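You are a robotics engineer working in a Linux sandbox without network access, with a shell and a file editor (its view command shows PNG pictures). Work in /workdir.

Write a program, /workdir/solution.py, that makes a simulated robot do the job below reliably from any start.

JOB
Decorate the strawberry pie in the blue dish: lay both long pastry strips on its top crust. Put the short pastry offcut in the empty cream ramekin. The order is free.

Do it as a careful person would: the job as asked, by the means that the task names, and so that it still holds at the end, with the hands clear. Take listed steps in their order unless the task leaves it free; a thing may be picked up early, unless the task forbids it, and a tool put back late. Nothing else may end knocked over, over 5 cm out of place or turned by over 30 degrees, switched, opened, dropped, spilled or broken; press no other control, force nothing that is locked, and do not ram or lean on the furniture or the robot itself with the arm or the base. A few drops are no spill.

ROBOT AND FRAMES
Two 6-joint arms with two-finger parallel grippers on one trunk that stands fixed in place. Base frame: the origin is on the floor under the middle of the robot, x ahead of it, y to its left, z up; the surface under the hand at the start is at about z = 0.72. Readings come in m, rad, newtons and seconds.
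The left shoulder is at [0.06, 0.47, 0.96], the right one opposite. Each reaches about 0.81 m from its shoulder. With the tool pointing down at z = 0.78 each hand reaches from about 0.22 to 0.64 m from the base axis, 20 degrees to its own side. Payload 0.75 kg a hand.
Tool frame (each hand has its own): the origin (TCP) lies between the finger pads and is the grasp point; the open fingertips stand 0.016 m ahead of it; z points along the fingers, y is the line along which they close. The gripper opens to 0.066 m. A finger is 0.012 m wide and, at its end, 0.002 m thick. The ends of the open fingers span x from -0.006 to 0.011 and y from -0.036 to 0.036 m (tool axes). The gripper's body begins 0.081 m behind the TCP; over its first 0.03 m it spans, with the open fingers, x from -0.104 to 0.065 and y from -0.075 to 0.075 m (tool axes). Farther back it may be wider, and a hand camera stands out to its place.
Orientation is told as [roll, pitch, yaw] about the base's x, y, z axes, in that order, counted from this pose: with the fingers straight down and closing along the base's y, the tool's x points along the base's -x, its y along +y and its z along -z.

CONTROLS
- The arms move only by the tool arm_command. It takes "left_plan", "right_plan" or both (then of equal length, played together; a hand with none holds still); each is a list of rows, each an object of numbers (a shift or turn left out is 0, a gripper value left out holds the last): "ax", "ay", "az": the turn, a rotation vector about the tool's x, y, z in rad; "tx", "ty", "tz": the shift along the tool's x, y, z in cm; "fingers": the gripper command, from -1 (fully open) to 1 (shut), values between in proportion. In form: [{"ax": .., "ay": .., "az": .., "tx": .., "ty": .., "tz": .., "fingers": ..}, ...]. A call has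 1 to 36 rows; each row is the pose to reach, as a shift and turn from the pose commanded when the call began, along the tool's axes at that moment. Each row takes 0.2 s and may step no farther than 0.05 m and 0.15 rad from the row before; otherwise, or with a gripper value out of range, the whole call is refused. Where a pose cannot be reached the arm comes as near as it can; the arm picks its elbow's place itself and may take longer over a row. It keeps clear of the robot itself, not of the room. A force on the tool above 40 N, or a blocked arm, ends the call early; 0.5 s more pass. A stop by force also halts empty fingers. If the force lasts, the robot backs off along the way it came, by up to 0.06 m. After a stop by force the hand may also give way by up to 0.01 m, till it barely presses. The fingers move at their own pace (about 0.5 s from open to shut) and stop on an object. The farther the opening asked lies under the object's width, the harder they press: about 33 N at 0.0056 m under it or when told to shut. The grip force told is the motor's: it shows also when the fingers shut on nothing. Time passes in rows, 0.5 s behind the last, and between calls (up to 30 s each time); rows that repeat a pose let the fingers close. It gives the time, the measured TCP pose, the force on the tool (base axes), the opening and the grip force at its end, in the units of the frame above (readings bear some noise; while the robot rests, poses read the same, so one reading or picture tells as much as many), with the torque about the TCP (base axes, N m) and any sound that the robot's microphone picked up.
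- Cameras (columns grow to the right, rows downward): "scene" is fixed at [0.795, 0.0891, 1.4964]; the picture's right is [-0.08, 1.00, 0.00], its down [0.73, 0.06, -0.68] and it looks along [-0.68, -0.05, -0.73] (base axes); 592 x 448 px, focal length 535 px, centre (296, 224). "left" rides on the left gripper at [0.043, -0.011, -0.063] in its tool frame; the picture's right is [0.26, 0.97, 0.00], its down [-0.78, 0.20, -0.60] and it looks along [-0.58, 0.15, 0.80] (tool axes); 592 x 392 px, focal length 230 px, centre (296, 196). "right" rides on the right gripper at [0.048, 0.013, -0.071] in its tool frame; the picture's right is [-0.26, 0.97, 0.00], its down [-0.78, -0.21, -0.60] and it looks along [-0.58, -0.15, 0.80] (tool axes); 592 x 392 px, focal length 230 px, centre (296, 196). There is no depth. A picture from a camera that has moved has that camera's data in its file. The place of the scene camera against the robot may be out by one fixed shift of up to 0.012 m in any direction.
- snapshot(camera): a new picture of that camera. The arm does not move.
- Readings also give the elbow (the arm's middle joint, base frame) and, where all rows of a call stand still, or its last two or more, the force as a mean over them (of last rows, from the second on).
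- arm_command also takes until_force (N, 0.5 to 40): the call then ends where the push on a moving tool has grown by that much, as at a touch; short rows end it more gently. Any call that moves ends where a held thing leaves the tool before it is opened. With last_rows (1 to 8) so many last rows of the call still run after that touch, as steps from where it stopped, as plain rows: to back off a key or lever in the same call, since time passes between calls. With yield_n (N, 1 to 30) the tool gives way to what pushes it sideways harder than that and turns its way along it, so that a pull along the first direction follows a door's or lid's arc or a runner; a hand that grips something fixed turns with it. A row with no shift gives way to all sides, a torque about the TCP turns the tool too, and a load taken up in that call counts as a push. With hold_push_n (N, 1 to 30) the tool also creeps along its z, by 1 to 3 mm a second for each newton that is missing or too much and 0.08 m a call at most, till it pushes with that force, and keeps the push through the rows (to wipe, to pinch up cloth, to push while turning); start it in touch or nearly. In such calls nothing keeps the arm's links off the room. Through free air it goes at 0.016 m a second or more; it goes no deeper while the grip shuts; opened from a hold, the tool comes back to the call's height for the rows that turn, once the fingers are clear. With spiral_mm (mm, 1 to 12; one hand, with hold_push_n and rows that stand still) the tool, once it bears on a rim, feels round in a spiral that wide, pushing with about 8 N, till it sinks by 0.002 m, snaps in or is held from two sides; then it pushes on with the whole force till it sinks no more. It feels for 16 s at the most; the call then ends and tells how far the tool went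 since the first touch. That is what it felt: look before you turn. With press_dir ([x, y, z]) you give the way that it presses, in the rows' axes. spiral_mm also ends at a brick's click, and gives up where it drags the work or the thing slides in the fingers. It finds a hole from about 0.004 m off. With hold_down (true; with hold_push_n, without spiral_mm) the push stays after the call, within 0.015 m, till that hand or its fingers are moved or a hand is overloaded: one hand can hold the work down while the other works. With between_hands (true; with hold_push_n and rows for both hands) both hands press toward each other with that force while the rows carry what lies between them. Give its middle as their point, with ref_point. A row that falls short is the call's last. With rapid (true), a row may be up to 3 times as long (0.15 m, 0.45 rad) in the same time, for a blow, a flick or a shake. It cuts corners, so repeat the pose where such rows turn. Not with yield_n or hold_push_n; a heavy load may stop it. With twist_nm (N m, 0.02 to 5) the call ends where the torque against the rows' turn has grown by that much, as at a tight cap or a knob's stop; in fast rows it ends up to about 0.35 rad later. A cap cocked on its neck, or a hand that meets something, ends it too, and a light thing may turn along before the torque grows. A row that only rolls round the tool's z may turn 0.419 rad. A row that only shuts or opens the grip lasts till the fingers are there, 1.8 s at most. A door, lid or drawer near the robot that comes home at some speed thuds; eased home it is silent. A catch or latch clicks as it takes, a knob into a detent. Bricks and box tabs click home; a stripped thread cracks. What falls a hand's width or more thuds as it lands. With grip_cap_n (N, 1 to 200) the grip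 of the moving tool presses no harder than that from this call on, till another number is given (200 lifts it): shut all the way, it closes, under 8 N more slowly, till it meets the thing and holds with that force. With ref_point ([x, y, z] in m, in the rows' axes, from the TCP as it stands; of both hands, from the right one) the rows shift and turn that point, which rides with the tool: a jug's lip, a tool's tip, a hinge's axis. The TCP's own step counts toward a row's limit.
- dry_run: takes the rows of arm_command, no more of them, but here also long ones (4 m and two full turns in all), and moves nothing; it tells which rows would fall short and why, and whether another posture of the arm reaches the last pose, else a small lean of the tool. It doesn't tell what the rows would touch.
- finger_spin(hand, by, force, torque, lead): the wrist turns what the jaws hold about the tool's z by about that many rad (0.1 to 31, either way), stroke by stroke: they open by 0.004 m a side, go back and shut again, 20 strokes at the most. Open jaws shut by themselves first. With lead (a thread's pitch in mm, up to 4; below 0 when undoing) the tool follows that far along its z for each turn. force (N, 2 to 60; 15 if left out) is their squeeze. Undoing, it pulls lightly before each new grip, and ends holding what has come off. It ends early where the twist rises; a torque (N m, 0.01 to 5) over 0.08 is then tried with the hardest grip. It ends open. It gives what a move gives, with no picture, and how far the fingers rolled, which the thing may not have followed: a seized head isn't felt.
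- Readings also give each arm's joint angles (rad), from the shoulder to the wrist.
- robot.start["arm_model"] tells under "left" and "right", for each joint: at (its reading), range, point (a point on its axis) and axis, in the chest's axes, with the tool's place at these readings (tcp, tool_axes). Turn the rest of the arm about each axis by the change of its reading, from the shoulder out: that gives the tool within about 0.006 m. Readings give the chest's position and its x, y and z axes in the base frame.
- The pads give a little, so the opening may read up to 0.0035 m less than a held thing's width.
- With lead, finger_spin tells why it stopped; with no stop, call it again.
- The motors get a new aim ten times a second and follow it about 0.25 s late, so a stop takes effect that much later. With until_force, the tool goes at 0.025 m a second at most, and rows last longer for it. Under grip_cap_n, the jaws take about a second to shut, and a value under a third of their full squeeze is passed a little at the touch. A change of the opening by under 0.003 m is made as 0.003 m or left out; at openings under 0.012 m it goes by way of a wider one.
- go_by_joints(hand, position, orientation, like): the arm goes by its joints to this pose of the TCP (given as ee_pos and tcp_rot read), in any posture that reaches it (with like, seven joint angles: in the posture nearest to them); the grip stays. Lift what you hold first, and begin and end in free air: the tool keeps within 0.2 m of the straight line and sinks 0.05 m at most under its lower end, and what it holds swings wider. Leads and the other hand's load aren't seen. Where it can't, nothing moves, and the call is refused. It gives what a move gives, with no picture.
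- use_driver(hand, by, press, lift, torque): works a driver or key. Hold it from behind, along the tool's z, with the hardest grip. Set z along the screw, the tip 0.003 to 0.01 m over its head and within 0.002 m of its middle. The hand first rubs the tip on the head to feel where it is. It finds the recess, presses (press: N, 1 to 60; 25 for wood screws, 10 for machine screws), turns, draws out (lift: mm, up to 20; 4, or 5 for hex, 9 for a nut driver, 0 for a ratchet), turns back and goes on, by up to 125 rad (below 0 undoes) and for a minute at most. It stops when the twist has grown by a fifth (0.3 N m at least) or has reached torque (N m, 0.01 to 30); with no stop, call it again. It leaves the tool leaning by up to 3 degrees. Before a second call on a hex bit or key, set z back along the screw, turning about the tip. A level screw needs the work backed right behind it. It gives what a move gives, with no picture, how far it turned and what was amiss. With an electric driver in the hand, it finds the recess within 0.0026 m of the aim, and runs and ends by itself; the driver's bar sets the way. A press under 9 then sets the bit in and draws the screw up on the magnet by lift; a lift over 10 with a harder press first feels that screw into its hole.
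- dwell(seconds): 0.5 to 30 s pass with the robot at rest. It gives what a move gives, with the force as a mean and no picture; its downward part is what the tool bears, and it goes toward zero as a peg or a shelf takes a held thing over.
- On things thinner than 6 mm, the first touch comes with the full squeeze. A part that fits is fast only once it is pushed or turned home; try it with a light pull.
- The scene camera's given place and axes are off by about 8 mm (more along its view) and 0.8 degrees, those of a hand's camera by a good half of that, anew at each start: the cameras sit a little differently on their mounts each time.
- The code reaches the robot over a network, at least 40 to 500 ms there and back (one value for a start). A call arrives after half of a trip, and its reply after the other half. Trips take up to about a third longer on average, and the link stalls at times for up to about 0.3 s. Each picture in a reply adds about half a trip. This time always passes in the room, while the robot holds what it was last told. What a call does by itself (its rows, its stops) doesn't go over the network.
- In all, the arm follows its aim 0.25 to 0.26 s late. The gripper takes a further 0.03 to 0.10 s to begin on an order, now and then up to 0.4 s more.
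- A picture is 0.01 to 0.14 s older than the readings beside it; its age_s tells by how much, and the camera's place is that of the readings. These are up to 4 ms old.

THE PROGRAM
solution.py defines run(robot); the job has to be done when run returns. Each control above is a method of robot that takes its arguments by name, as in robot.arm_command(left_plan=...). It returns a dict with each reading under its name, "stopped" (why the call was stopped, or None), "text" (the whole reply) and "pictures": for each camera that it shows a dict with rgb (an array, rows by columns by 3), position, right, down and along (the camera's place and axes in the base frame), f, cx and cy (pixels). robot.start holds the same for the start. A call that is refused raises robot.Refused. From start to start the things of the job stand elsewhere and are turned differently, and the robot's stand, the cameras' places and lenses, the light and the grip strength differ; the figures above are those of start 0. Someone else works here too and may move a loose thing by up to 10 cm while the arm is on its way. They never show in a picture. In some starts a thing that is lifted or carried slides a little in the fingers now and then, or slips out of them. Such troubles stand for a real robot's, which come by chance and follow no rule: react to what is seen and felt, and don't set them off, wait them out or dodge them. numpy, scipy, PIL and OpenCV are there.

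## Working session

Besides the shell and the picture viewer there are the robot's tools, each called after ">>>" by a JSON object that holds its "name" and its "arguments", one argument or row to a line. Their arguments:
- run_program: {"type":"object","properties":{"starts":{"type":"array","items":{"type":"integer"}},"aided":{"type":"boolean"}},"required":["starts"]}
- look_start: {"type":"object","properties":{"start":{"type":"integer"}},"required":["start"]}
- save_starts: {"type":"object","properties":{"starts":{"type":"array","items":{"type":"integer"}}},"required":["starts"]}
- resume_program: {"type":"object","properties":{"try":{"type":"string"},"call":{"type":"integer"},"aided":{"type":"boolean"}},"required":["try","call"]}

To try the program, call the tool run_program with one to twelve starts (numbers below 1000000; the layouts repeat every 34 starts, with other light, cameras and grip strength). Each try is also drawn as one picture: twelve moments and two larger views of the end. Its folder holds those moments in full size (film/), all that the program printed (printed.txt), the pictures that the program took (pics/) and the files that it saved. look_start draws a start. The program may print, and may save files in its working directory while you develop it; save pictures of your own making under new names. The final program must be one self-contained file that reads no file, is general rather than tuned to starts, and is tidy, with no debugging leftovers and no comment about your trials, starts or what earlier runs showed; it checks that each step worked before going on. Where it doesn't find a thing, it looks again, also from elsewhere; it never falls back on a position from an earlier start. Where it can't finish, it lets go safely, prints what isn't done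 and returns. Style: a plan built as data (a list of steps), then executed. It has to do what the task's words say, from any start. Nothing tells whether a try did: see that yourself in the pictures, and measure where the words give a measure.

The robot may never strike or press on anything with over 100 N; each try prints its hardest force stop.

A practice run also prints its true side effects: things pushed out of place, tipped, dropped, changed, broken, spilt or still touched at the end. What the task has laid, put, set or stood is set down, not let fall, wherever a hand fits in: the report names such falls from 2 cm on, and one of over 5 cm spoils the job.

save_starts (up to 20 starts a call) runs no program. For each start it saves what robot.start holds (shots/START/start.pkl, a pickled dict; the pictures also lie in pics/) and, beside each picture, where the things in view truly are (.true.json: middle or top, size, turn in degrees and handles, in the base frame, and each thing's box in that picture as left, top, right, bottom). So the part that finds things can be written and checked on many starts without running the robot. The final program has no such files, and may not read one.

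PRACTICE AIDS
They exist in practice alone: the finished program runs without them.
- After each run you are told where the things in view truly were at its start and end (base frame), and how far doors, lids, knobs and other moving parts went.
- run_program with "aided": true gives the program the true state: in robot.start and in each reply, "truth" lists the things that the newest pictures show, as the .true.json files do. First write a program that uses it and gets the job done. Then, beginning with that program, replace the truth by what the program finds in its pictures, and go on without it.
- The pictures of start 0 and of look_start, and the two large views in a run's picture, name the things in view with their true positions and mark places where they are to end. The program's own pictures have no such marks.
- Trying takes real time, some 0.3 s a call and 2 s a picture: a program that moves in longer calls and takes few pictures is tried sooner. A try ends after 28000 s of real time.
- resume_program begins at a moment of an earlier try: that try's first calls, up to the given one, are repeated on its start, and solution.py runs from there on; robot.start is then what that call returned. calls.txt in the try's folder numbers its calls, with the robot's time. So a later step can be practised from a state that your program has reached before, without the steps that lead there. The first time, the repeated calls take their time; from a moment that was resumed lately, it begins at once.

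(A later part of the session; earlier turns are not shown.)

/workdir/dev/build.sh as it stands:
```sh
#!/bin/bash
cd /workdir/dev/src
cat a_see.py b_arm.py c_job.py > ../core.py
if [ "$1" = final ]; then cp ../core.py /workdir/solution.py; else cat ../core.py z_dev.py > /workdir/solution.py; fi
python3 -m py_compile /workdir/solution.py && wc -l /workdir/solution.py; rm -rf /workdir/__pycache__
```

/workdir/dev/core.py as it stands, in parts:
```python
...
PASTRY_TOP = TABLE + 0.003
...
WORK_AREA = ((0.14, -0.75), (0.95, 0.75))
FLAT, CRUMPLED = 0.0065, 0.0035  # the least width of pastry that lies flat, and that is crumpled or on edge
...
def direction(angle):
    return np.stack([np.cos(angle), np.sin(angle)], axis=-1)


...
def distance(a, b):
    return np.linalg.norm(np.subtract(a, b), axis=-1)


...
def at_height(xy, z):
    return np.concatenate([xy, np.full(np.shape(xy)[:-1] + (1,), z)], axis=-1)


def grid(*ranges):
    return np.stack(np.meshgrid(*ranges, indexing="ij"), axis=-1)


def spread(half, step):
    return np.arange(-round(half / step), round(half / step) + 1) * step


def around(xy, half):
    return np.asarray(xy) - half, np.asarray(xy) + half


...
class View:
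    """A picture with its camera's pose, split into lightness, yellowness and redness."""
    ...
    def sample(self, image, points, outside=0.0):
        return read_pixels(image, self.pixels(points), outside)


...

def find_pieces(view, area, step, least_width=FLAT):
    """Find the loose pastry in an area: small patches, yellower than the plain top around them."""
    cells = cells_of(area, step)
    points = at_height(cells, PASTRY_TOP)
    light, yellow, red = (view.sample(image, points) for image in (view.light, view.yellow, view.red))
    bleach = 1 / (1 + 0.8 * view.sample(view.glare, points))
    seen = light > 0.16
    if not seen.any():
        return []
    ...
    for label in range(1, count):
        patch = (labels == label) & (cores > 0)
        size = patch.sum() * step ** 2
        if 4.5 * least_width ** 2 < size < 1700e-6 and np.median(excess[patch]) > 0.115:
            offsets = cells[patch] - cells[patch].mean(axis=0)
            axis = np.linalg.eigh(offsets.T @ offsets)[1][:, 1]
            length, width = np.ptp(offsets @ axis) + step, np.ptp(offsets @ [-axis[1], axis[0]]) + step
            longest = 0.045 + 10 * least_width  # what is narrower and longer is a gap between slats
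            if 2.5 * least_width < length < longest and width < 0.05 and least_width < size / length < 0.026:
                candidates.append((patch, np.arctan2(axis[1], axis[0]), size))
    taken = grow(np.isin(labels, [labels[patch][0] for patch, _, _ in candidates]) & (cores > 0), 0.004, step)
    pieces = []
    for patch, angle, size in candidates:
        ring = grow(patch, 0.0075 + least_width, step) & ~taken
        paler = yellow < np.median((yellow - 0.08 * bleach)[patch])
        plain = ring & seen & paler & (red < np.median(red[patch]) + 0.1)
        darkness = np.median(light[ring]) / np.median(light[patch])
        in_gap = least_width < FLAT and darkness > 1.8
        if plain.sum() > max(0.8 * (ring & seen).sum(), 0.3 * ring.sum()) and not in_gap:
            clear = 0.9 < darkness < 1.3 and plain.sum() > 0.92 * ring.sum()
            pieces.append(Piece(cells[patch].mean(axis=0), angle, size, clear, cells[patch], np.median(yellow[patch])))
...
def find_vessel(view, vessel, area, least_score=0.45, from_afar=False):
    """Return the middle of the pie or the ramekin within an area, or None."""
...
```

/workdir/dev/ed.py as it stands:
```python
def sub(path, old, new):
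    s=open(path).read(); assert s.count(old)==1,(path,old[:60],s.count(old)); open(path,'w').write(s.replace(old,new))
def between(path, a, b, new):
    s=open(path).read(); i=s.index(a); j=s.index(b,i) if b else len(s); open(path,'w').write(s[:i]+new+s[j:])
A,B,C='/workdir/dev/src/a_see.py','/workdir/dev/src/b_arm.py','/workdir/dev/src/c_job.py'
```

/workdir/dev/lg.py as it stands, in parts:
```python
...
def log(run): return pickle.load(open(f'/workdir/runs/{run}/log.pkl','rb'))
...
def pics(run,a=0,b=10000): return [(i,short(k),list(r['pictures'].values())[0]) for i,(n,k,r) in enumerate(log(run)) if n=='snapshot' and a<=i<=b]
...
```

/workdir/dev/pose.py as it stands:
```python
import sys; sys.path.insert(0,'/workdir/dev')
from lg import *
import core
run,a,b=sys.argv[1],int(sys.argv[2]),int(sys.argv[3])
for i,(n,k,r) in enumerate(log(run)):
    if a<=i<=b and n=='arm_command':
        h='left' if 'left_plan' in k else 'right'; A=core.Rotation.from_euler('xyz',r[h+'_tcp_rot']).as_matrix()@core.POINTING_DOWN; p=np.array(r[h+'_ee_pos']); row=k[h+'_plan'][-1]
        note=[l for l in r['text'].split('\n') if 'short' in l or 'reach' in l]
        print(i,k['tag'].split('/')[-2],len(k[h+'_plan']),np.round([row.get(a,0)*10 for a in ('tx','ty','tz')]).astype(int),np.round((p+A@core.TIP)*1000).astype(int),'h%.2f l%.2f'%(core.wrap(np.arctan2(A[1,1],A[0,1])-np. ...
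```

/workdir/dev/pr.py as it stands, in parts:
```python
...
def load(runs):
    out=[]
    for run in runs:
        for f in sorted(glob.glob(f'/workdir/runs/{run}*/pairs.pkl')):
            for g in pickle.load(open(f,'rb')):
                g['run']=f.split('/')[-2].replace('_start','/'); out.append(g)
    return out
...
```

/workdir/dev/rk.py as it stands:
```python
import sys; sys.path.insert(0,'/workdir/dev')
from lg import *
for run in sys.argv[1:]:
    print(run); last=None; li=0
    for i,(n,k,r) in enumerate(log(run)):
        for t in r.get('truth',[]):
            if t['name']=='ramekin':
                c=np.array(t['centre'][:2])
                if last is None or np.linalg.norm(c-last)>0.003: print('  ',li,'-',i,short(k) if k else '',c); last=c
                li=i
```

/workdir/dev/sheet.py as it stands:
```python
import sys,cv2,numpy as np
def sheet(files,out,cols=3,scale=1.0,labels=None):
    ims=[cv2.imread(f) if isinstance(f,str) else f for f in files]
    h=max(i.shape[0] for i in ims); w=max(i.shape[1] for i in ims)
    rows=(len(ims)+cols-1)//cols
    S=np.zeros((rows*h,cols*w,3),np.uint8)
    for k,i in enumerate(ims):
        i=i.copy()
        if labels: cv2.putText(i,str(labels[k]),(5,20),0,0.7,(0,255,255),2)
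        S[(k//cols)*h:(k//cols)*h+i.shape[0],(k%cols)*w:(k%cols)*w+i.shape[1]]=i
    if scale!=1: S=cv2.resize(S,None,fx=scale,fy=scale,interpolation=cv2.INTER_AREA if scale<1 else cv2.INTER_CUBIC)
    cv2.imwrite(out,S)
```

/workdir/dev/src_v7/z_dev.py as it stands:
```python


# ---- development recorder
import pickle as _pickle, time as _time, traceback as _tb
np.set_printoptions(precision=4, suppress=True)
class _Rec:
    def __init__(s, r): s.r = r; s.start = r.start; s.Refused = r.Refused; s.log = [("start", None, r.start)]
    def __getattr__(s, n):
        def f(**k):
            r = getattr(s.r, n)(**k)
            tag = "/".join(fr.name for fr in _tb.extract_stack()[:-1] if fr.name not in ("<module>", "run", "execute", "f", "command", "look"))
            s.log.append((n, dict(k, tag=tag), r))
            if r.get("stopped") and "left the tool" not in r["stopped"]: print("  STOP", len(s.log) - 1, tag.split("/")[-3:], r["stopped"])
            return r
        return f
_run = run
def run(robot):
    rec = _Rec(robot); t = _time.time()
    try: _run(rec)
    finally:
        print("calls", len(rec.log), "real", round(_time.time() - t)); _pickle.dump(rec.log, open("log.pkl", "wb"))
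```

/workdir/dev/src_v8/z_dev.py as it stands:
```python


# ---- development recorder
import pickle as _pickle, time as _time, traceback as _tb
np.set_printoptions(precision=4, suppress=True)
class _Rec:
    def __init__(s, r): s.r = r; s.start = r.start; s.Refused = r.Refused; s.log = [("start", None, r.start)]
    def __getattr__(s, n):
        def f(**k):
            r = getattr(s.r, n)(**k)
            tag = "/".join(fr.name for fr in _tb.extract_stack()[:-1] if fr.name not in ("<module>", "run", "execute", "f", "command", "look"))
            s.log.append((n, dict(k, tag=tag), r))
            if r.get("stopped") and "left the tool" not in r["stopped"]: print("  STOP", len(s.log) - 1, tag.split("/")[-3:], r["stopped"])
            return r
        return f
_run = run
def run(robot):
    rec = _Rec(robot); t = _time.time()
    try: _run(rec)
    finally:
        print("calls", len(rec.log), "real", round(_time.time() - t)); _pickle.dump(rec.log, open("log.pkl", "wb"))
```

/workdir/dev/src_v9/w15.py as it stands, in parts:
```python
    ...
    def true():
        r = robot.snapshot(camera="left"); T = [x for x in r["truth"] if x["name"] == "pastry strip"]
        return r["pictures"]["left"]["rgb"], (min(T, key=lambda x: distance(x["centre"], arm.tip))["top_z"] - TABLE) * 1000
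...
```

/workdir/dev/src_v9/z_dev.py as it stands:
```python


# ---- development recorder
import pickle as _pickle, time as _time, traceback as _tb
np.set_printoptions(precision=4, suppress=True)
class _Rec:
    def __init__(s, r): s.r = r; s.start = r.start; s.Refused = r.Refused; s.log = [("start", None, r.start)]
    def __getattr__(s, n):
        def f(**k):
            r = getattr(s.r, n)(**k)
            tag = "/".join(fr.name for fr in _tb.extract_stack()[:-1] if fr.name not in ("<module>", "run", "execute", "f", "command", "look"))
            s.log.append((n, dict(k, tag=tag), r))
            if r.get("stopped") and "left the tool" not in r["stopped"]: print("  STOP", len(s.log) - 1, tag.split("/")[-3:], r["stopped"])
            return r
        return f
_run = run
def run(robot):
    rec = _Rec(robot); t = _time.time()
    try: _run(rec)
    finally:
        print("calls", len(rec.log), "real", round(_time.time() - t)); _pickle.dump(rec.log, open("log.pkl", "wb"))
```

>>> {"name": "run_program", "arguments": {
  "starts": [212,213,215,216,217,218,219,220,221,222,223,224],
  "aided": true
}}

```text
start 212: the program ran to its end; ended at 279 s after 234 calls; force stops 0; side effects: none; picture: runs/074_start212/film.png
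truly, at the start (base frame, m): pastry offcut middle [0.289, -0.388, 0.722]; ramekin middle [0.242, -0.154, 0.743], turned 97.0 degrees; pastry strip middle [0.337, -0.298, 0.722]; strawberry pie middle [0.572, -0.096, 0.753]; pastry strip middle [0.413, -0.364, 0.722]; pie dish middle [0.57, -0.098, 0.751], turned -45.0 degrees; baking sheet middle [0.58, -0.113, 0.729], turned -45.0 degrees
truly, at the end (base frame, m): pastry offcut middle [0.254, -0.214, 0.73]; ramekin middle [0.257, -0.212, 0.743], turned 95.0 degrees; pastry strip middle [0.57, -0.096, 0.782]; strawberry pie middle [0.572, -0.095, 0.753]; pastry strip middle [0.539, -0.045, 0.778]; pie dish middle [0.57, -0.098, 0.751], turned -45.0 degrees; baking sheet middle [0.58, -0.113, 0.729], turned -45.0 degrees
o29R 14.0 >10.5 >r H36 f36:0 ok
s41R 16.4 >12.3! >10.2 >p H46 f55^25:0 ok
s34R 14.7 >11.0! >10.0 f55^25:267 >p f55^25 gone:0 Setback: the strip does not show at the pie.
s35R 10.5 >6.4! >4.2! >p H48 f56^10:0 ok
calls 235 real 795

start 213: the program ran to its end; ended at 183 s after 148 calls; force stops 0; side effects: none; picture: runs/074_start213/film.png
truly, at the start (base frame, m): pastry offcut middle [0.379, -0.07, 0.722]; ramekin middle [0.275, -0.206, 0.743], turned -97.0 degrees; pastry strip middle [0.349, 0.028, 0.722]; strawberry pie middle [0.372, 0.337, 0.753]; pastry strip middle [0.449, 0.035, 0.722]; pie dish middle [0.372, 0.334, 0.751], turned 0.0 degrees; baking sheet middle [0.39, 0.33, 0.729], turned 0.0 degrees
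truly, at the end (base frame, m): pastry offcut middle [0.277, -0.202, 0.73]; ramekin middle [0.275, -0.206, 0.743], turned -97.0 degrees; pastry strip middle [0.416, 0.341, 0.781]; strawberry pie middle [0.372, 0.337, 0.753]; pastry strip middle [0.357, 0.321, 0.779]; pie dish middle [0.372, 0.334, 0.751], turned 0.0 degrees; baking sheet middle [0.39, 0.33, 0.729], turned 0.0 degrees
o38R 15.1 >11.3 >r H37 f36:1 ok
s35L 13.6 >10.2 >p H41 f58^13:0 ok
s45L 17.1 >12.8 >p H48 f57^7:0 ok
calls 149 real 540

start 215: the program ran to its end; ended at 220 s after 161 calls; force stops 0; side effects: none; picture: runs/074_start215/film.png
truly, at the start (base frame, m): pastry offcut middle [0.379, -0.07, 0.722]; ramekin middle [0.256, -0.147, 0.743], turned -174.0 degrees; pastry strip middle [0.349, 0.028, 0.722]; strawberry pie middle [0.372, 0.337, 0.753]; pastry strip middle [0.449, 0.035, 0.722]; pie dish middle [0.372, 0.334, 0.751], turned 0.0 degrees; baking sheet middle [0.39, 0.33, 0.729], turned 0.0 degrees
truly, at the end (base frame, m): pastry offcut middle [0.332, -0.117, 0.73]; ramekin middle [0.351, -0.133, 0.743], turned -172.0 degrees; pastry strip middle [0.339, 0.312, 0.784]; strawberry pie middle [0.372, 0.337, 0.753]; pastry strip middle [0.411, 0.341, 0.779]; pie dish middle [0.372, 0.334, 0.751], turned 0.0 degrees; baking sheet middle [0.39, 0.33, 0.729], turned 0.0 degrees
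o37R 14.8 >11.0 >r H36 f38:1 ok
s44L 17.0 >12.7 >p H50 f55^11:0 ok
s34L 13.2 >9.8 >p H36 f50^15:0 ok
calls 162 real 602

start 216: the program ran to its end; ended at 182 s after 152 calls; force stops 0; side effects: none; picture: runs/074_start216/film.png
truly, at the start (base frame, m): pastry offcut middle [0.379, -0.07, 0.722]; ramekin middle [0.381, -0.213, 0.743], turned 15.0 degrees; pastry strip middle [0.349, 0.028, 0.722]; strawberry pie middle [0.372, 0.337, 0.753]; pastry strip middle [0.449, 0.035, 0.722]; pie dish middle [0.372, 0.334, 0.751], turned 0.0 degrees; baking sheet middle [0.39, 0.33, 0.729], turned 0.0 degrees
truly, at the end (base frame, m): pastry offcut middle [0.382, -0.212, 0.73]; ramekin middle [0.381, -0.213, 0.743], turned 15.0 degrees; pastry strip middle [0.342, 0.321, 0.782]; strawberry pie middle [0.372, 0.337, 0.753]; pastry strip middle [0.416, 0.339, 0.778]; pie dish middle [0.372, 0.334, 0.751], turned 0.0 degrees; baking sheet middle [0.39, 0.33, 0.729], turned 0.0 degrees
o37R 14.4 >10.7 >r H36 f37:0 ok
s44L 16.6 >12.4 >p H49 f56^9:0 ok
s34L 13.4 >10.0 >p H42 f55^13:0 ok
calls 153 real 505

start 217: the program ran to its end; ended at 482 s after 405 calls; force stops 0; side effects: none; picture: runs/074_start217/film.png
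truly, at the start (base frame, m): pastry offcut middle [0.671, 0.077, 0.722]; ramekin middle [0.647, -0.142, 0.743], turned -91.0 degrees; pastry strip middle [0.581, 0.125, 0.722]; strawberry pie middle [0.378, 0.36, 0.753]; pastry strip middle [0.646, 0.201, 0.722]; pie dish middle [0.38, 0.358, 0.751], turned 45.0 degrees; baking sheet middle [0.396, 0.368, 0.729], turned 45.0 degrees
truly, at the end (base frame, m): pastry offcut middle [0.604, -0.162, 0.739]; ramekin middle [0.623, -0.168, 0.743], turned -106.0 degrees; pastry strip middle [0.366, 0.326, 0.784]; strawberry pie middle [0.378, 0.36, 0.753]; pastry strip middle [0.388, 0.397, 0.779]; pie dish middle [0.38, 0.358, 0.751], turned 45.0 degrees; baking sheet middle [0.396, 0.368, 0.729], turned 45.0 degrees
s66L l24 17.1 >11.1 >p H36 f47^13:0 ok
s59L l16 13.6 >8.9! >7.9 gone:0 Setback: the strip did not come up.
s56L l4 14.5 >9.3! >5.7! >5.0 >p H42 f51^18:0 ok
o68L l44 14.6 >5.6! >t gone gone:0 Setback: the offcut is not where it was.
o59L l26 17.2 >8.4 >t H44 f43:0 o48R l22 11.5 >4.6 >r H52 H55:189 Setback: the fingers were held up on their way down.
H56:217 w H48:220 w f54:0 calls 406 real 1023

start 218: the program ran to its end; ended at 242 s after 165 calls; force stops 0; side effects: none; picture: runs/074_start218/film.png
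truly, at the start (base frame, m): pastry offcut middle [0.379, -0.07, 0.722]; ramekin middle [0.341, -0.19, 0.743], turned 71.0 degrees; pastry strip middle [0.349, 0.028, 0.722]; strawberry pie middle [0.372, 0.337, 0.753]; pastry strip middle [0.449, 0.035, 0.722]; pie dish middle [0.372, 0.334, 0.751], turned 0.0 degrees; baking sheet middle [0.39, 0.33, 0.729], turned 0.0 degrees
truly, at the end (base frame, m): pastry offcut middle [0.349, -0.191, 0.73]; ramekin middle [0.341, -0.19, 0.743], turned 71.0 degrees; pastry strip middle [0.347, 0.299, 0.783]; strawberry pie middle [0.372, 0.337, 0.753]; pastry strip middle [0.415, 0.342, 0.78]; pie dish middle [0.372, 0.334, 0.751], turned 0.0 degrees; baking sheet middle [0.39, 0.33, 0.729], turned 0.0 degrees
o38R 14.4 >10.8 >r H34 f36:0 ok
s45L 16.3 >12.2! >11.2 >p H52 f56^14:0 ok
s35L 13.2 >9.8 >p H37 gone:0 ok
calls 166 real 608

start 219: the program ran to its end; ended at 267 s after 184 calls; force stops 0; side effects: none; picture: runs/074_start219/film.png
truly, at the start (base frame, m): pastry offcut middle [0.379, -0.07, 0.722]; ramekin middle [0.351, -0.195, 0.743], turned 145.0 degrees; pastry strip middle [0.349, 0.028, 0.722]; strawberry pie middle [0.372, 0.337, 0.753]; pastry strip middle [0.449, 0.035, 0.722]; pie dish middle [0.372, 0.334, 0.751], turned 0.0 degrees; baking sheet middle [0.39, 0.33, 0.729], turned 0.0 degrees
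truly, at the end (base frame, m): pastry offcut middle [0.353, -0.194, 0.73]; ramekin middle [0.351, -0.195, 0.743], turned 145.0 degrees; pastry strip middle [0.343, 0.316, 0.782]; strawberry pie middle [0.372, 0.337, 0.753]; pastry strip middle [0.425, 0.366, 0.777]; pie dish middle [0.372, 0.334, 0.751], turned 0.0 degrees; baking sheet middle [0.39, 0.33, 0.729], turned 0.0 degrees
o36R 13.8 >10.3 >r H36 f37:0 ok
s43L 17.1 >12.8 >p H50 H45:194 w f43^11:0 ok
s33L 13.6 >10.2! >6.5 >p H45 f56^14:0 ok
calls 185 real 824

start 220: the program ran to its end; ended at 921 s after 718 calls; force stops 0; side effects: none; picture: runs/074_start220/film.png
truly, at the start (base frame, m): pastry offcut middle [0.379, -0.02, 0.722]; ramekin middle [0.237, -0.075, 0.743], turned 63.0 degrees; pastry strip middle [0.349, 0.078, 0.722]; strawberry pie middle [0.372, 0.387, 0.753]; pastry strip middle [0.449, 0.085, 0.722]; pie dish middle [0.372, 0.384, 0.751], turned 0.0 degrees; baking sheet middle [0.39, 0.38, 0.729], turned 0.0 degrees
truly, at the end (base frame, m): pastry offcut middle [0.371, 0.376, 0.778]; ramekin middle [0.254, 0.006, 0.743], turned 43.0 degrees; pastry strip middle [0.338, 0.359, 0.782]; strawberry pie middle [0.372, 0.387, 0.753]; pastry strip middle [0.46, 0.378, 0.779]; pie dish middle [0.372, 0.384, 0.751], turned 0.0 degrees; baking sheet middle [0.39, 0.38, 0.729], turned 0.0 degrees
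o24R l-20 6.9 >3.4 gone:175 >r gone gone:2 Setback: the offcut does not show at the ramekin.
s45L 16.7 >12.5 >p H36 f61^15:0 ok
s35L 12.9 >9.6 >p H40 f53^15:0 ok
Setback: the offcut is not where it was.
s38L 13.9 >10.4! >9.4! >8.4 >p H38 f55^14:0 ok
o24R l-20 6.9 >2.8 gone:417 >r gone gone:10 w gone:0 Setback: the offcut does not show at the ramekin.
o24R l-20 6.9 >2.8 gone:552 >r gone gone:0 Setback: the offcut does not show at the ramekin.
o24R l-20 7.0 >2.8 gone:537 >r gone gone:32 w gone:2 Setback: the offcut does not show at the ramekin.
s24R l-20 6.5 >2.6 gone:0 Setback: the strip did not come up.
s24R l-18 7.0 >2.8 gone:0 Setback: the strip did not come up.
o24R l-20 6.9 >2.8 gone:524 >r gone gone:2 ok
o24R l-20 6.9 >2.8 gone:524 >r gone gone:5 Setback: the offcut does not show at the ramekin.
Setback: the offcut is not where it was.
Not done: 1 of 1 offcut(s) not seen to lie at the ramekin.
Not done: 1 of 2 strip(s) not seen to lie at the pie.
calls 719 real 1281

start 221: the program ran to its end; ended at 306 s after 268 calls; force stops 0; side effects: none; picture: runs/074_start221/film.png
truly, at the start (base frame, m): pastry offcut middle [0.671, 0.077, 0.722]; ramekin middle [0.57, -0.103, 0.743], turned -26.0 degrees; pastry strip middle [0.581, 0.125, 0.722]; strawberry pie middle [0.378, 0.36, 0.753]; pastry strip middle [0.646, 0.201, 0.722]; pie dish middle [0.38, 0.358, 0.751], turned 45.0 degrees; baking sheet middle [0.396, 0.368, 0.729], turned 45.0 degrees
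truly, at the end (base frame, m): pastry offcut middle [0.583, -0.094, 0.732]; ramekin middle [0.569, -0.104, 0.743], turned -26.0 degrees; pastry strip middle [0.356, 0.321, 0.782]; strawberry pie middle [0.378, 0.36, 0.753]; pastry strip middle [0.428, 0.419, 0.777]; pie dish middle [0.38, 0.358, 0.751], turned 45.0 degrees; baking sheet middle [0.396, 0.368, 0.729], turned 45.0 degrees
s64L l24 17.1 >11.1! >9.2 >p H42 f45^10:0 ok
s57L l16 13.3 >8.6! >5.6 >p H33 f52^14:0 ok
o67L l42 14.3 >5.4 >t gone gone:0 Setback: the left hand did not get to [0.5  0.09 0.86].
o61L l26 12.9 >7.8 >t H42 f43:0 o43R l20 8.5 >3.4 >r H46 f44:1 ok
calls 269 real 692

start 222: the program ran to its end; ended at 366 s after 307 calls; force stops 0; side effects: none; picture: runs/074_start222/film.png
truly, at the start (base frame, m): pastry offcut middle [0.671, 0.077, 0.722]; ramekin middle [0.624, -0.102, 0.743], turned -125.0 degrees; pastry strip middle [0.581, 0.125, 0.722]; strawberry pie middle [0.378, 0.36, 0.753]; pastry strip middle [0.646, 0.201, 0.722]; pie dish middle [0.38, 0.358, 0.751], turned 45.0 degrees; baking sheet middle [0.396, 0.368, 0.729], turned 45.0 degrees
truly, at the end (base frame, m): pastry offcut middle [0.619, -0.1, 0.731]; ramekin middle [0.619, -0.103, 0.743], turned -125.0 degrees; pastry strip middle [0.366, 0.315, 0.783]; strawberry pie middle [0.378, 0.36, 0.753]; pastry strip middle [0.422, 0.361, 0.779]; pie dish middle [0.38, 0.358, 0.751], turned 45.0 degrees; baking sheet middle [0.396, 0.368, 0.729], turned 45.0 degrees
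s65L l22 16.4 >10.6 >p H37 H83:52 w f49^8:0 ok
s58L l16 13.2 >8.6 >p H31 f48^16:0 ok
o67L l42 14.8 >5.6! >t gone gone:0 Setback: the offcut is not where it was.
o64L l32 13.8 >5.8! >5.0 >t H42 f43:0 o46R l26 11.3 >4.5 >r H49 f48:0 ok
calls 308 real 1004

start 223: the program ran to its end; ended at 322 s after 228 calls; force stops 0; side effects: none; picture: runs/074_start223/film.png
truly, at the start (base frame, m): pastry offcut middle [0.379, -0.07, 0.722]; ramekin middle [0.268, -0.244, 0.743], turned 15.0 degrees; pastry strip middle [0.349, 0.028, 0.722]; strawberry pie middle [0.372, 0.337, 0.753]; pastry strip middle [0.449, 0.035, 0.722]; pie dish middle [0.372, 0.334, 0.751], turned 0.0 degrees; baking sheet middle [0.39, 0.33, 0.729], turned 0.0 degrees
truly, at the end (base frame, m): pastry offcut middle [0.268, -0.279, 0.744]; ramekin middle [0.268, -0.244, 0.743], turned 15.0 degrees; pastry strip middle [0.348, 0.315, 0.782]; strawberry pie middle [0.372, 0.337, 0.753]; pastry strip middle [0.438, 0.343, 0.777]; pie dish middle [0.372, 0.334, 0.751], turned 0.0 degrees; baking sheet middle [0.39, 0.33, 0.729], turned 0.0 degrees; spatula middle [0.803, -0.234, 0.827], turned -164.0 degrees; glass measuring jug middle [0.807, -0.247, 0.779], turned -58.0 degrees; glass measuring jug middle [0.8, -0.05, 0.779], turned -90.0 degrees; mixing spoon middle [0.85, -0.242, 0.821], turned 115.0 degrees
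o40R 14.5 >10.9 >r H33 f30:0 Setback: the offcut does not show at the ramekin.
s47L 17.1 >12.7! >10.8 >p H51 f57^10:0 Setback: the strip does not show at the pie.
s37L 13.4 >10.0 >p H39 gone:0 ok
Not done: 1 of 1 offcut(s) not seen to lie at the ramekin.
Not done: 1 of 2 strip(s) not seen to lie at the pie.
calls 229 real 679

start 224: the program ran to its end; ended at 222 s after 168 calls; force stops 0; side effects: none; picture: runs/074_start224/film.png
truly, at the start (base frame, m): pastry offcut middle [0.379, -0.07, 0.722]; ramekin middle [0.286, -0.161, 0.743], turned -35.0 degrees; pastry strip middle [0.349, 0.028, 0.722]; strawberry pie middle [0.372, 0.337, 0.753]; pastry strip middle [0.449, 0.035, 0.722]; pie dish middle [0.372, 0.334, 0.751], turned 0.0 degrees; baking sheet middle [0.39, 0.33, 0.729], turned 0.0 degrees
truly, at the end (base frame, m): pastry offcut middle [0.287, -0.161, 0.73]; ramekin middle [0.286, -0.161, 0.743], turned -35.0 degrees; pastry strip middle [0.34, 0.312, 0.781]; strawberry pie middle [0.372, 0.337, 0.753]; pastry strip middle [0.412, 0.342, 0.78]; pie dish middle [0.372, 0.334, 0.751], turned 0.0 degrees; baking sheet middle [0.39, 0.33, 0.729], turned 0.0 degrees
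o38R 14.6 >10.9! >9.9 >r H37 f37:0 ok
s45L 17.1 >12.8! >11.0 >p H51 f55^13:0 ok
s35L 13.3 >9.9 >p H42 f59^14:0 ok
calls 169 real 589
```

```bash
cd /workdir; python3 - <<'E'
import sys; sys.path.insert(0,'dev')
from lg import *
import core
L=log('074_start220')
P=pics('074_start220',0,60)
print([(i,t.split('/')[-1]) for i,t,p in P])
v=core.View(P[0][2])
for p in core.find_pieces(v,core.WORK_AREA,0.001): print(p.xy,p.area*1e6,p.clear,p.angle)
for ves in (core.PIE,core.RAMEKIN): print(core.find_vessel(v,ves,core.WORK_AREA,0.45,True))
sel=[(0,'start',L[0][2]['pictures']['scene'])]+P[:8]
sheet([p['rgb'][...,::-1][:448] if p['rgb'].shape[0]==448 else np.pad(p['rgb'][...,::-1],((0,56),(0,0),(0,0))) for i,t,p in sel],'dev/view/a.png',3,0.85,[f'{i} {t.split("/")[-1]}' for i,t,p in sel])
E
python3 dev/rk.py 074_start220 | head
```

```text
[(3, 'look_at_scene'), (8, 'hover_over_piece'), (10, 'hover_over_piece'), (12, 'straddle'), (19, 'look_at_scene'), (26, 'look_at_scene'), (30, 'pastry_at_fingers'), (32, 'line_up'), (37, 'line_up'), (39, 'line_up'), (40, '_state'), (52, 'pastry_at_fingers'), (54, 'pastry_at_fingers'), (56, 'line_up'), (58, 'line_up'), (59, 'let_go')]
[ 0.2406 -0.2209] 525.0 True -3.140511736238476
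[ 0.2369 -0.168 ] 450.99999999999994 True 0.0
[0.3473 0.0898] 1171.9999999999998 True 1.711165992845599
[ 0.3778 -0.0104] 425.0 True 1.8968637775865003
[0.4479 0.0898] 1151.0 True 1.5029131002078264
[0.3689 0.3957]
[ 0.2338 -0.065 ]
074_start220
   0 - 0  [ 0.237 -0.075]
   26 - 27 move/play [ 0.24  -0.051]
   27 - 28 move/play [0.248 0.021]
   45 - 46 set_opening/play [0.252 0.018]
   272 - 273 move/play [0.253 0.014]
   293 - 294 wipe/play [0.244 0.019]
   354 - 355 set_opening/play [0.248 0.017]
   425 - 426 set_opening/play [0.252 0.013]
   448 - 449 wipe/play [0.248 0.017]
```

View /workdir/dev/view/a.png

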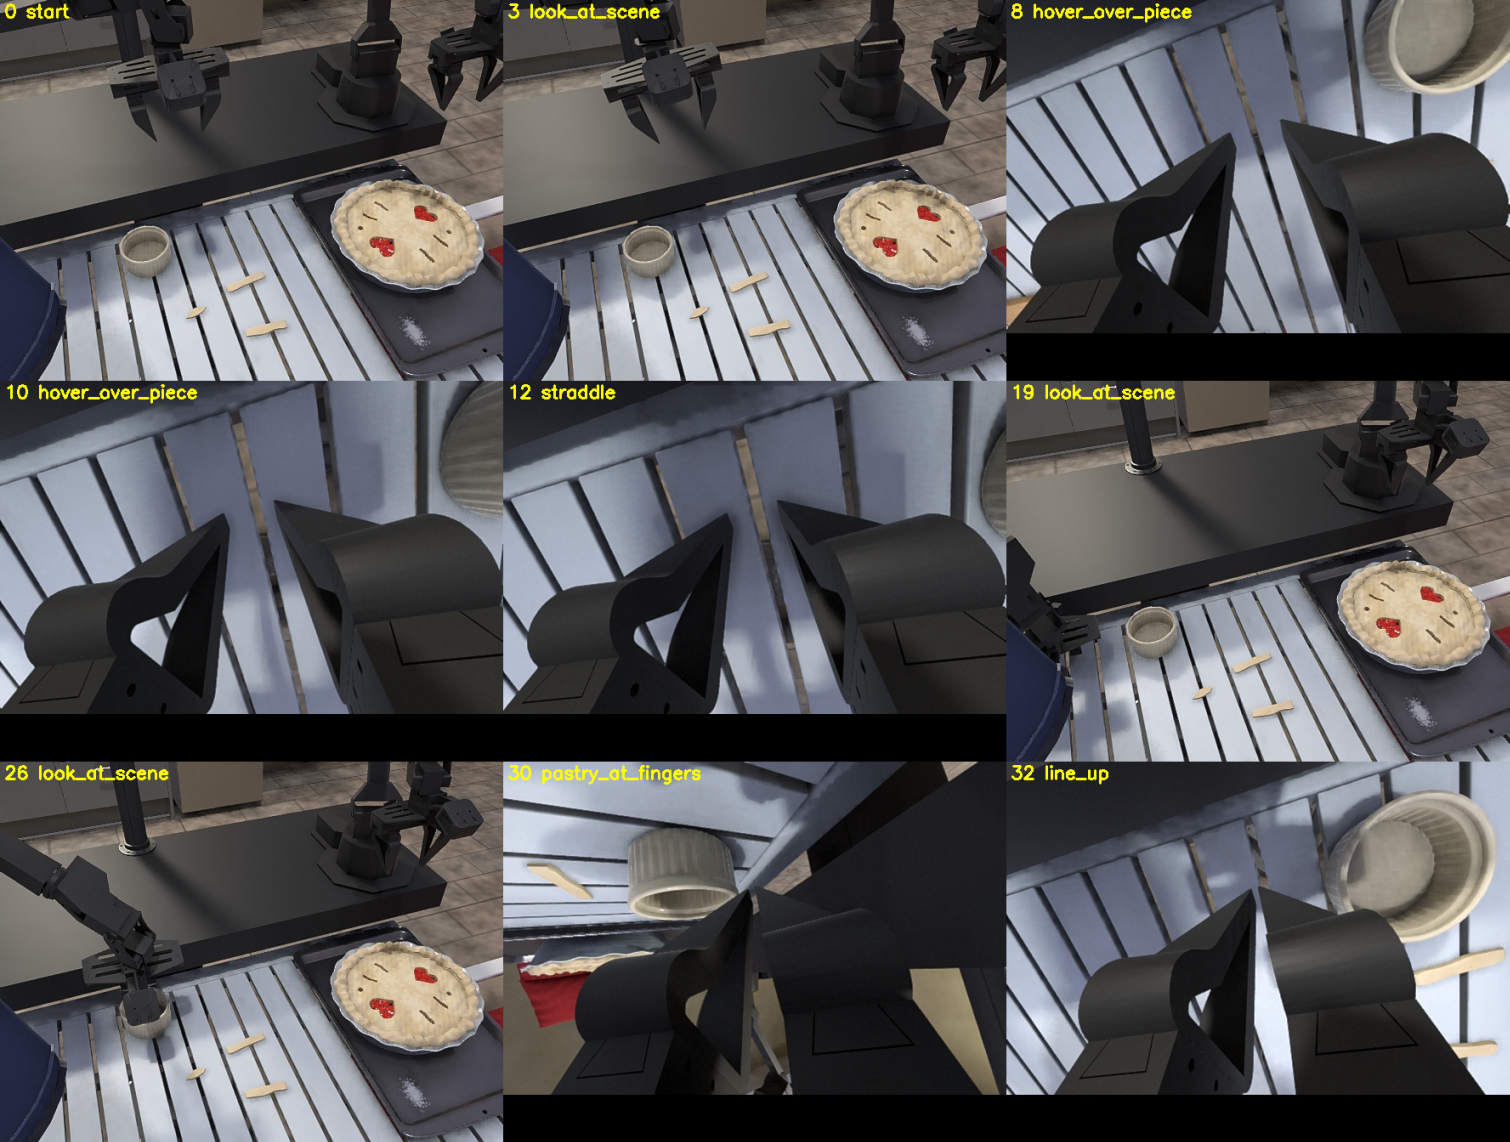

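```bash
cd /workdir; dev/build.sh >/dev/null; ls shots | wc -l; ls shots/100 shots/100/pics; cat dev/plans.py; ls runs/*/log.pkl | wc -l; nproc; ls runs/069_start200 runs/069_start200/pics | head -20
```

```text
109
shots/100:
pics
start.pkl

shots/100/pics:
000_left.json
000_left.png
000_left.true.json
000_right.json
000_right.png
000_right.true.json
000_scene.json
000_scene.png
000_scene.true.json
import sys,pickle,glob; sys.path.insert(0,'/workdir/dev')
from core import *
import json
for s in map(int,sys.argv[1:]):
    if not glob.glob(f'/workdir/shots/{s}/start.pkl'): continue
    st=pickle.load(open(f'/workdir/shots/{s}/start.pkl','rb'))
    T={}
    for f in glob.glob(f'/workdir/shots/{s}/**/*.true.json',recursive=True):
        j=json.load(open(f)); 
        for t in (j if isinstance(j,list) else j.get('things',j.get('truth'))): T[(t['name'],tuple(np.round(t['centre'][:2],2)))]=t
    job=Job.__new__(Job); job.arms=dict.fromkeys(SHOULDERS); job.vessels={}; job.loose=[]; job.handled_spots=[]
    for (n,_),t in T.items():
        xy=np.array(t['centre'][:2])
        if n=='ramekin': job.vessels[RAMEKIN]=xy
        if n=='pie dish': job.vessels[PIE]=xy
        if n in('pastry strip','pastry offcut'):
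            c=np.array(t['corners'])[:,:2]; e=max((c[1]-c[0],c[2]-c[1]),key=np.linalg.norm)
            job.loose.append(Piece(xy,np.arctan2(e[1],e[0]),0,True,None,0,n[7:]))
    v=View(st['pictures']['scene']); ps=[p for p in find_pieces(v,WORK_AREA,0.001)]
    cl=[p for p in ps if p.clear]
    job.bare_table=find_bare_table(v,cl[0].xy,0.004) if cl else np.empty((0,2))
    kg=np.vstack([job.bare_table,*(p.xy for p in job.loose)])
    bad=[np.round(p.xy,2).tolist() for p in ps if not p.clear and (distance(kg,p.xy)<0.05).any() and min(distance(p.xy,q.xy) for q in job.loose)>0.05 and all(distance(p.xy,xy)>V.radius+0.01 for V,xy in job.vessels.items())]
    out=[]
    for step in job.plan():
        if step.action=='pinch':
            g=gripping_stance(step.hand,step.piece,job.vessels); out.append(f"{step.piece.kind[0]}{step.hand[0].upper()}{np.degrees(g.lean):.0f}"+(f"/{np.degrees(wrap(g.heading-step.piece.angle,np.pi)):.0f}" if abs(wrap(g.heading-step.piece.angle,np.pi))>0.01 else ''))
    if len(sys.argv)<4: print([(p.kind,p.xy,round(np.degrees(p.angle)),round(np.degrees(bearing('left',p.xy))),[round(distance(p.xy,S[:2]),3) for S in SHOULDERS.values()]) for p in job.loose],[(V.name,xy,[round(distance(xy,S[:2]),3) for S in SHOULDERS.values()]) for V,xy in job.vessels.items()],[(st.action,st.piece.xy.round(3),round(np.degrees(st.piece.angle))) for st in job.plan() if st.action=='lay_on_table'])
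    print(s,' '.join(out),('decoys',bad) if bad else '',end='; ')
326
2
runs/069_start200:
calls.txt
film
film.png
pics
printed.txt
solution.py

runs/069_start200/pics:
000_left.json
000_left.png
000_right.json
000_right.png
000_scene.json
000_scene.png
001_scene.json
001_scene.png
005_left.json
005_left.png
009_right.json
```

```bash
cd /workdir; cat > dev/gaps.py <<'E'
import sys,pickle,glob,json,re; sys.path.insert(0,'/workdir/dev')
from core import *
def feats(v,p):
    ax=direction(p.angle); ac=direction(p.angle+np.pi/2); o=(p.cells-p.xy)@ax; L=np.ptp(o)+0.001
    out=[]
    for end,s in ((o.max(),1),(o.min(),-1)):
        al=end+s*np.arange(0.005,0.025,0.001)
        pts=at_height(p.xy+grid(al,spread(0.014,0.001))@np.array([ax,ac]),PASTRY_TOP)
        li=np.log(v.sample(v.light,pts)+0.05); ye=v.sample(v.yellow,pts)
        fl=lambda a:np.median(np.c_[a[:,:5],a[:,-5:]],axis=1)
        d=(fl(li)[:,None]-li[:,12:17]).max(1)/0.25+ (ye[:,12:17]-fl(ye)[:,None]).max(1)/0.09
        out.append((d>1).mean())
    pp=at_height(p.cells,PASTRY_TOP)
    return p.area/L*1000,L*1000,min(out),max(out),np.median(v.sample(v.light,pp)),np.median(v.sample(v.red,pp))
rows=[]
S={}
for f in glob.glob('/workdir/shots/*/start.pkl'):
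    s=int(f.split('/')[-2]); st=pickle.load(open(f,'rb')); S[s]=st['pictures']['scene']
for d in sorted(glob.glob('/workdir/runs/0[4-9]*_start*')):
    s=int(d.split('start')[1])
    if s not in S and glob.glob(d+'/pics/000_scene.json'):
        j=json.load(open(d+'/pics/000_scene.json')); j['rgb']=cv2.imread(d+'/pics/000_scene.png')[...,::-1]; S[s]=j
T={}
for s in range(102,136):
    j=json.load(open(f'/workdir/shots/{s}/pics/000_scene.true.json')); T[s%34]=[t for t in (j if isinstance(j,list) else j.get('things',j.get('truth'))) if 'pastry' in t['name']]
for s,pic in sorted(S.items()):
    v=View(pic)
    for p in find_pieces(v,WORK_AREA,0.001):
        t=[t['name'][7] for t in T[s%34] if distance(t['centre'][:2],p.xy)<0.04]
        rows.append((s,t[0] if t else 'x',p.clear,*p.xy,*feats(v,p)))
pickle.dump(rows,open('/workdir/dev/gaps.pkl','wb'))
for k in 'os':
    R=np.array([r[5:] for r in rows if r[1]==k]); print(k,len(R),'clear',sum(r[2] for r in rows if r[1]==k)); print(np.percentile(R,[0,2,50,98,100],axis=0).round(2))
print(len(S))
for r in rows:
    if r[1]=='x' and r[2]: print(r[0],r[2],np.round(r[3:],2))
R=np.array([r[5:] for r in rows if r[1]=='x' and not r[2]]); print(len(R)); print(np.percentile(R,[0,10,50,90,100],axis=0).round(2))
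E
head -c 400 runs/069_start200/pics/000_scene.json; python3 dev/gaps.py
```

```text
{"position": [-0.2893, 0.437, 1.3811], "right": [-0.6125, -0.7905, 0.0], "down": [-0.4356, 0.3376, -0.8344], "along": [0.6596, -0.5111, -0.5511], "f": 510.3, "cx": 296.0, "cy": 224.0, "age_s": 0.057}o 154 clear 154
[[ 9.5  30.11  0.    0.    0.79  0.04]
 [11.51 31.49  0.    0.    0.84  0.06]
 [13.1  34.61  0.    0.    0.89  0.11]
 [14.69 37.61  0.    0.    0.93  0.13]
 [15.05 38.11  0.    0.    0.97  0.14]]
s 307 clear 306
[[1.086e+01 5.717e+01 0.000e+00 0.000e+00 7.400e-01 2.000e-02]
 [1.412e+01 6.928e+01 0.000e+00 0.000e+00 8.300e-01 5.000e-02]
 [1.582e+01 7.402e+01 0.000e+00 5.000e-02 9.000e-01 1.100e-01]
 [1.754e+01 8.129e+01 1.000e-01 3.000e-01 9.300e-01 1.300e-01]
 [1.860e+01 8.581e+01 3.500e-01 6.500e-01 9.700e-01 1.400e-01]]
154
114 True [ 0.43 -0.   15.83 70.55  0.    0.    0.9   0.11]
220 True [ 0.24 -0.17  6.76 68.    1.    1.    0.48  0.1 ]
34
[[6.520e+00 1.908e+01 0.000e+00 0.000e+00 2.000e-01 5.000e-02]
 [7.540e+00 2.663e+01 0.000e+00 0.000e+00 2.400e-01 1.000e-01]
 [1.193e+01 4.696e+01 0.000e+00 6.500e-01 4.400e-01 1.800e-01]
 [1.797e+01 7.180e+01 7.600e-01 1.000e+00 5.900e-01 2.600e-01]
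 [2.149e+01 8.397e+01 1.000e+00 1.000e+00 9.100e-01 2.900e-01]]
```

```bash
cd /workdir; python3 - <<'E'
import sys; sys.path.insert(0,'dev')
from ed import *
sub(A,'''def find_pieces(view, area, step, least_width=FLAT):''','''def runs_on(view, xy, angle, length):
    """Tell if a patch goes on beyond an end as a dark or yellowish line, as a gap between slats does."""
    beyond = np.outer((-1, 1), length / 2 + 0.015 + spread(0.01, 0.001))
    frame = direction(angle + np.array([0, np.pi / 2]))
    points = at_height(xy + grid(beyond.ravel(), spread(0.014, 0.001)) @ frame, PASTRY_TOP)
    marks = view.sample(view.yellow, points) / 0.09 - np.log(view.sample(view.light, points) + 0.05) / 0.25
    lined = marks[:, 12:17].max(axis=1) > np.maximum(marks[:, :5].mean(axis=1), marks[:, -5:].mean(axis=1)) + 1
    return lined.reshape(beyond.shape).mean(axis=1).max() > 0.7


def find_pieces(view, area, step, least_width=FLAT):''')
sub(A,'''            if 2.5 * least_width < length < longest and width < 0.05 and least_width < size / length < 0.026:
                candidates.append((patch, np.arctan2(axis[1], axis[0]), size))
''','''            if 2.5 * least_width < length < longest and width < 0.05 and least_width < size / length < 0.026:
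                angle = np.arctan2(axis[1], axis[0])
                if size / length > 0.0105 or not runs_on(view, cells[patch].mean(axis=0), angle, length):
                    candidates.append((patch, angle, size))
''')
E
dev/build.sh >/dev/null; cat > dev/gaps2.py <<'E'
import sys,glob; sys.path.insert(0,'/workdir/dev')
from lg import *
import core; from core import *
ro=core.runs_on; core.runs_on=lambda *a:False
from collections import Counter
C=Counter()
for f in sorted(sum([glob.glob(f'/workdir/runs/{a}/log.pkl') for a in sys.argv[1:]],[])):
    run=f.split('/')[-2]; seen=set()
    for i,(n,k,r) in enumerate(log(run)):
        if n!='snapshot' or 'truth' not in r: continue
        tag=k['tag']; cam=k['camera']
        if not('survey' in tag or 'hover_over' in tag or tag.endswith('straddle')): continue
        v=View(r['pictures'][cam]); T=[np.array(t['centre'][:2]) for t in r['truth'] if 'pastry' in t['name'] and t['centre'][2]<0.735]
        area=WORK_AREA if cam=='scene' else around(v.position[:2],0.2)
        for lw in (FLAT,CRUMPLED):
            for p in find_pieces(v,area,0.001,lw):
                L=np.ptp((p.cells-p.xy)@direction(p.angle))+0.001
                if p.area/L>0.0105: continue
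                true=any(distance(t,p.xy)<0.03 for t in T); rej=ro(v,p.xy,p.angle,L)
                C[(cam=='scene',lw,true,bool(p.clear),bool(rej))]+=1
                if true and rej or not true and p.clear and not rej and lw==FLAT: print(run,i,cam,lw,'true' if true else 'false',p.xy,round(p.area/L*1000,1),round(L*1000))
print('scene,lw,true,clear,rejected')
for k in sorted(C): print(k,C[k])
E
time python3 dev/gaps2.py '074*' '071*' '070*'
```

```text
070_start115 194 right 0.0065 false [0.4119 0.1169] 10.3 41
070_start174 154 right 0.0035 true [0.4384 0.0379] 10.1 49
070_start174 156 right 0.0035 true [0.4369 0.0378] 10.2 48
071_start210 139 left 0.0065 true [0.6188 0.1077] 9.5 37
071_start210 139 left 0.0035 true [0.619  0.1078] 9.2 40
071_start210 144 left 0.0065 true [0.6251 0.1037] 10.2 48
071_start210 144 left 0.0035 true [0.6257 0.1042] 9.9 52
071_start210 146 left 0.0065 true [0.6232 0.1027] 9.6 45
071_start210 146 left 0.0035 true [0.6234 0.1029] 9.5 48
074_start213 6 right 0.0035 true [ 0.3872 -0.0829] 6.5 74
scene,lw,true,clear,rejected
(False, 0.0035, False, False, False) 25
(False, 0.0035, False, False, True) 50
(False, 0.0035, False, True, False) 12
(False, 0.0035, False, True, True) 4
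(False, 0.0035, True, False, False) 12
(False, 0.0035, True, False, True) 3
(False, 0.0035, True, True, False) 50
(False, 0.0035, True, True, True) 3
(False, 0.0065, False, False, False) 7
(False, 0.0065, False, False, True) 6
(False, 0.0065, False, True, False) 1
(False, 0.0065, True, False, False) 4
(False, 0.0065, True, False, True) 1
(False, 0.0065, True, True, False) 32
(False, 0.0065, True, True, True) 2
(True, 0.0035, False, False, False) 13
(True, 0.0035, False, False, True) 11
(True, 0.0035, False, True, True) 11
(True, 0.0035, True, False, False) 1
(True, 0.0035, True, True, False) 7
(True, 0.0065, False, False, False) 1
(True, 0.0065, False, False, True) 4
(True, 0.0065, False, True, True) 20
(True, 0.0065, True, False, False) 1
(True, 0.0065, True, True, False) 7
real	1m33.162s
user	1m28.458s
sys	0m5.128s
```

```bash
cd /workdir; sed -i 's/if true and rej or not true and p.clear and not rej and lw==FLAT/if not true and rej and lw==FLAT/' dev/gaps2.py; python3 dev/gaps2.py '074_start220' | grep false | awk '{print $3,$(NF-1),$NF}' | sort | uniq -c | tr '\n' ';'; python3 - <<'E'
import sys; sys.path.insert(0,'dev')
from lg import *
L=log('074_start223')
P=pics('074_start223',15,140)
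print([(i,t.split('/')[-1]) for i,t,p in P])
for i,(n,k,r) in enumerate(L[:70]):
    T={t['name']:t for t in r.get('truth',[])}
    if i>20 and 'pastry offcut' in T and 'ramekin' in T and n=='snapshot': print(i,k['camera'],np.round(np.array(T['pastry offcut']['centre'])-T['ramekin']['centre'],3),T['pastry offcut']['top_z'])
sel=P[:12]
sheet([p['rgb'][...,::-1][:392] for i,t,p in sel],'dev/view/a.png',4,0.7,[f'{i} {t.split("/")[-1]}' for i,t,p in sel])
E
python3 dev/pose.py 074_start223 22 60 | cut -c1-100
```

```text
      1 right 8.6 36;      2 right 8.9 37;      1 right 9.2 31;      1 right 9.4 37;      1 scene 6.5 75;      1 scene 6.6 74;      1 scene 6.6 75;      3 scene 6.7 66;      1 scene 6.7 67;      1 scene 6.7 68;      1 scene 6.7 74;      1 scene 6.7 75;      1 scene 6.8 65;      3 scene 6.8 66;      1 scene 6.8 67;      1 scene 6.8 69;      1 scene 6.9 75;      1 scene 7.0 74;      2 scene 7.1 74;[(21, 'look_at_scene'), (28, 'look_at_scene'), (29, 'line_up'), (31, 'line_up'), (32, '_state'), (47, 'pastry_at_fingers'), (49, 'pastry_at_fingers'), (51, 'line_up'), (53, 'line_up'), (54, 'let_go'), (59, 'look_at_scene'), (62, 'survey'), (65, 'survey'), (68, 'survey'), (72, 'survey'), (76, 'survey'), (80, 'survey'), (84, 'hover_over_piece'), (86, 'hover_over_piece'), (88, 'straddle'), (95, 'look_at_scene'), (102, 'pinch'), (109, 'look_at_scene'), (110, 'line_up'), (111, '_state'), (126, 'pastry_at_fingers'), (128, 'pastry_at_fingers'), (132, 'look_at_scene'), (135, 'look_at_scene'), (138, 'survey')]
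21 scene [ 0.111  0.174 -0.021] 0.724
28 scene [0.013 0.008 0.066] 0.812
29 right [0.013 0.008 0.066] 0.812
31 right [0.    0.002 0.04 ] 0.785
32 right [0.    0.002 0.04 ] 0.785
47 right [ 0.    -0.035  0.001] 0.761
49 right [ 0.    -0.035  0.001] 0.761
51 right [ 0.    -0.035  0.001] 0.761
53 right [ 0.    -0.035  0.001] 0.761
54 right [ 0.    -0.035  0.001] 0.761
59 scene [ 0.    -0.035  0.001] 0.761
62 left [ 0.    -0.035  0.001] 0.761
65 right [ 0.    -0.035  0.001] 0.761
68 left [ 0.    -0.035  0.001] 0.761
22 squeeze 1 [0 0 0] [381 -73 721] h1.84 l0.05 R515 [3 4 4]  
23 squeeze 1 [0 0 0] [381 -73 721] h1.84 l0.05 R515 [4 3 5]  
24 squeeze 1 [0 0 0] [380 -74 721] h1.84 l0.05 R515 [-4 -6  5]  
25 squeeze 1 [0 0 0] [380 -74 721] h1.84 l0.05 R515 [-4 -4  4]  
26 squeeze 1 [0 0 0] [380 -74 721] h1.84 l0.05 R515 [-4 -4  5]  
27 swing 9 [129 140 -92] [ 281 -236  809] h1.58 l0.06 R336 [10 11 -5]  
30 move 9 [12  9 31] [ 271 -245  782] h0.52 l0.07 R298 [6 6 0]  
33 lower 1 [ 2 -2 10] [ 271 -245  777] h0.52 l0.09 R295 [2 3 8]  
34 lower 1 [ 3 -3 10] [ 270 -248  767] h0.52 l0.08 R293 [2 4 7]  
35 lower 1 [ 1 -1 10] [ 269 -251  756] h0.53 l0.07 R292 [-2  0  6]  
36 lower 1 [-1  0 10] [ 268 -251  746] h0.52 l0.06 R292 [-3 -2  7]  
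37 lower 1 [-1  0  8] [ 267 -252  737] h0.52 l0.06 R292 [-8 -7  8]  
38 lower 1 [-2  1  3] [ 269 -250  733] h0.52 l0.06 R295 [-8 -8  7]  
39 set_opening 2 [0 0 0] [ 270 -250  733] h0.52 l0.06 R295 [-4 -6  6]  
40 move 5 [ -2   2 -42] [ 265 -253  766] h0.53 l0.04 R296 [ -3  -2 -11]  
41 move 2 [ -6   2 -10] [ 270 -249  776] h0.53 l0.06 R297 [  0  -1 -11]  
42 sway 21 [ 0  0 -5] [ 271 -250  782] h0.52 l0.06 R297 [-1 -2 -9]  
43 move 1 [  0   2 -12] [ 269 -249  792] h0.53 l0.06 R299 [ -1  -4 -10]  
44 move 15 [-3 13  2] [ 266 -220  805] h1.77 l0.85 R256 [-10  -2   6]  
45 move 1 [12  2  3] [ 265 -226  795] h1.78 l0.84 R258 [-11  -2   6]  
46 set_opening 2 [0 0 0] [ 266 -226  795] h1.78 l0.84 R260 [-8 -2  5]  
48 set_opening 2 [0 0 0] [ 266 -226  795] h1.78 l0.83 R260 [-9 -3  5]  
50 move 12 [  7  -1 -11] [ 271 -251  793] h0.52 l0.06 R298 [ -8 -10   2]  
52 move 5 [-1  2 15] [ 268 -248  778] h0.01 l0.03 R304 [-8 -6  5]  
55 move 8 [ -92 -198  -24] [ 359  208 1019] h-0.00 l0.10 R473 [-9  9 -6]  
56 move 3 [  2   2 -87] [ 265 -250  854] h-0.01 l0.02 R322 [-1 -2 -9]  
57 move 9 [ -13  197 -181] [ 280  -57 1049] h-0.00 l0.04 R553 [-10 -19 -11]  
58 move 1 [-2  2 13] [ 279  -52 1040] h0.01 l0.04 R555 [-6 -9 -2]  
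60 move 12 [  11 -349   59] [ 271 -395  964] h-0.00 l0.06 R320 [12  4  5]  
```

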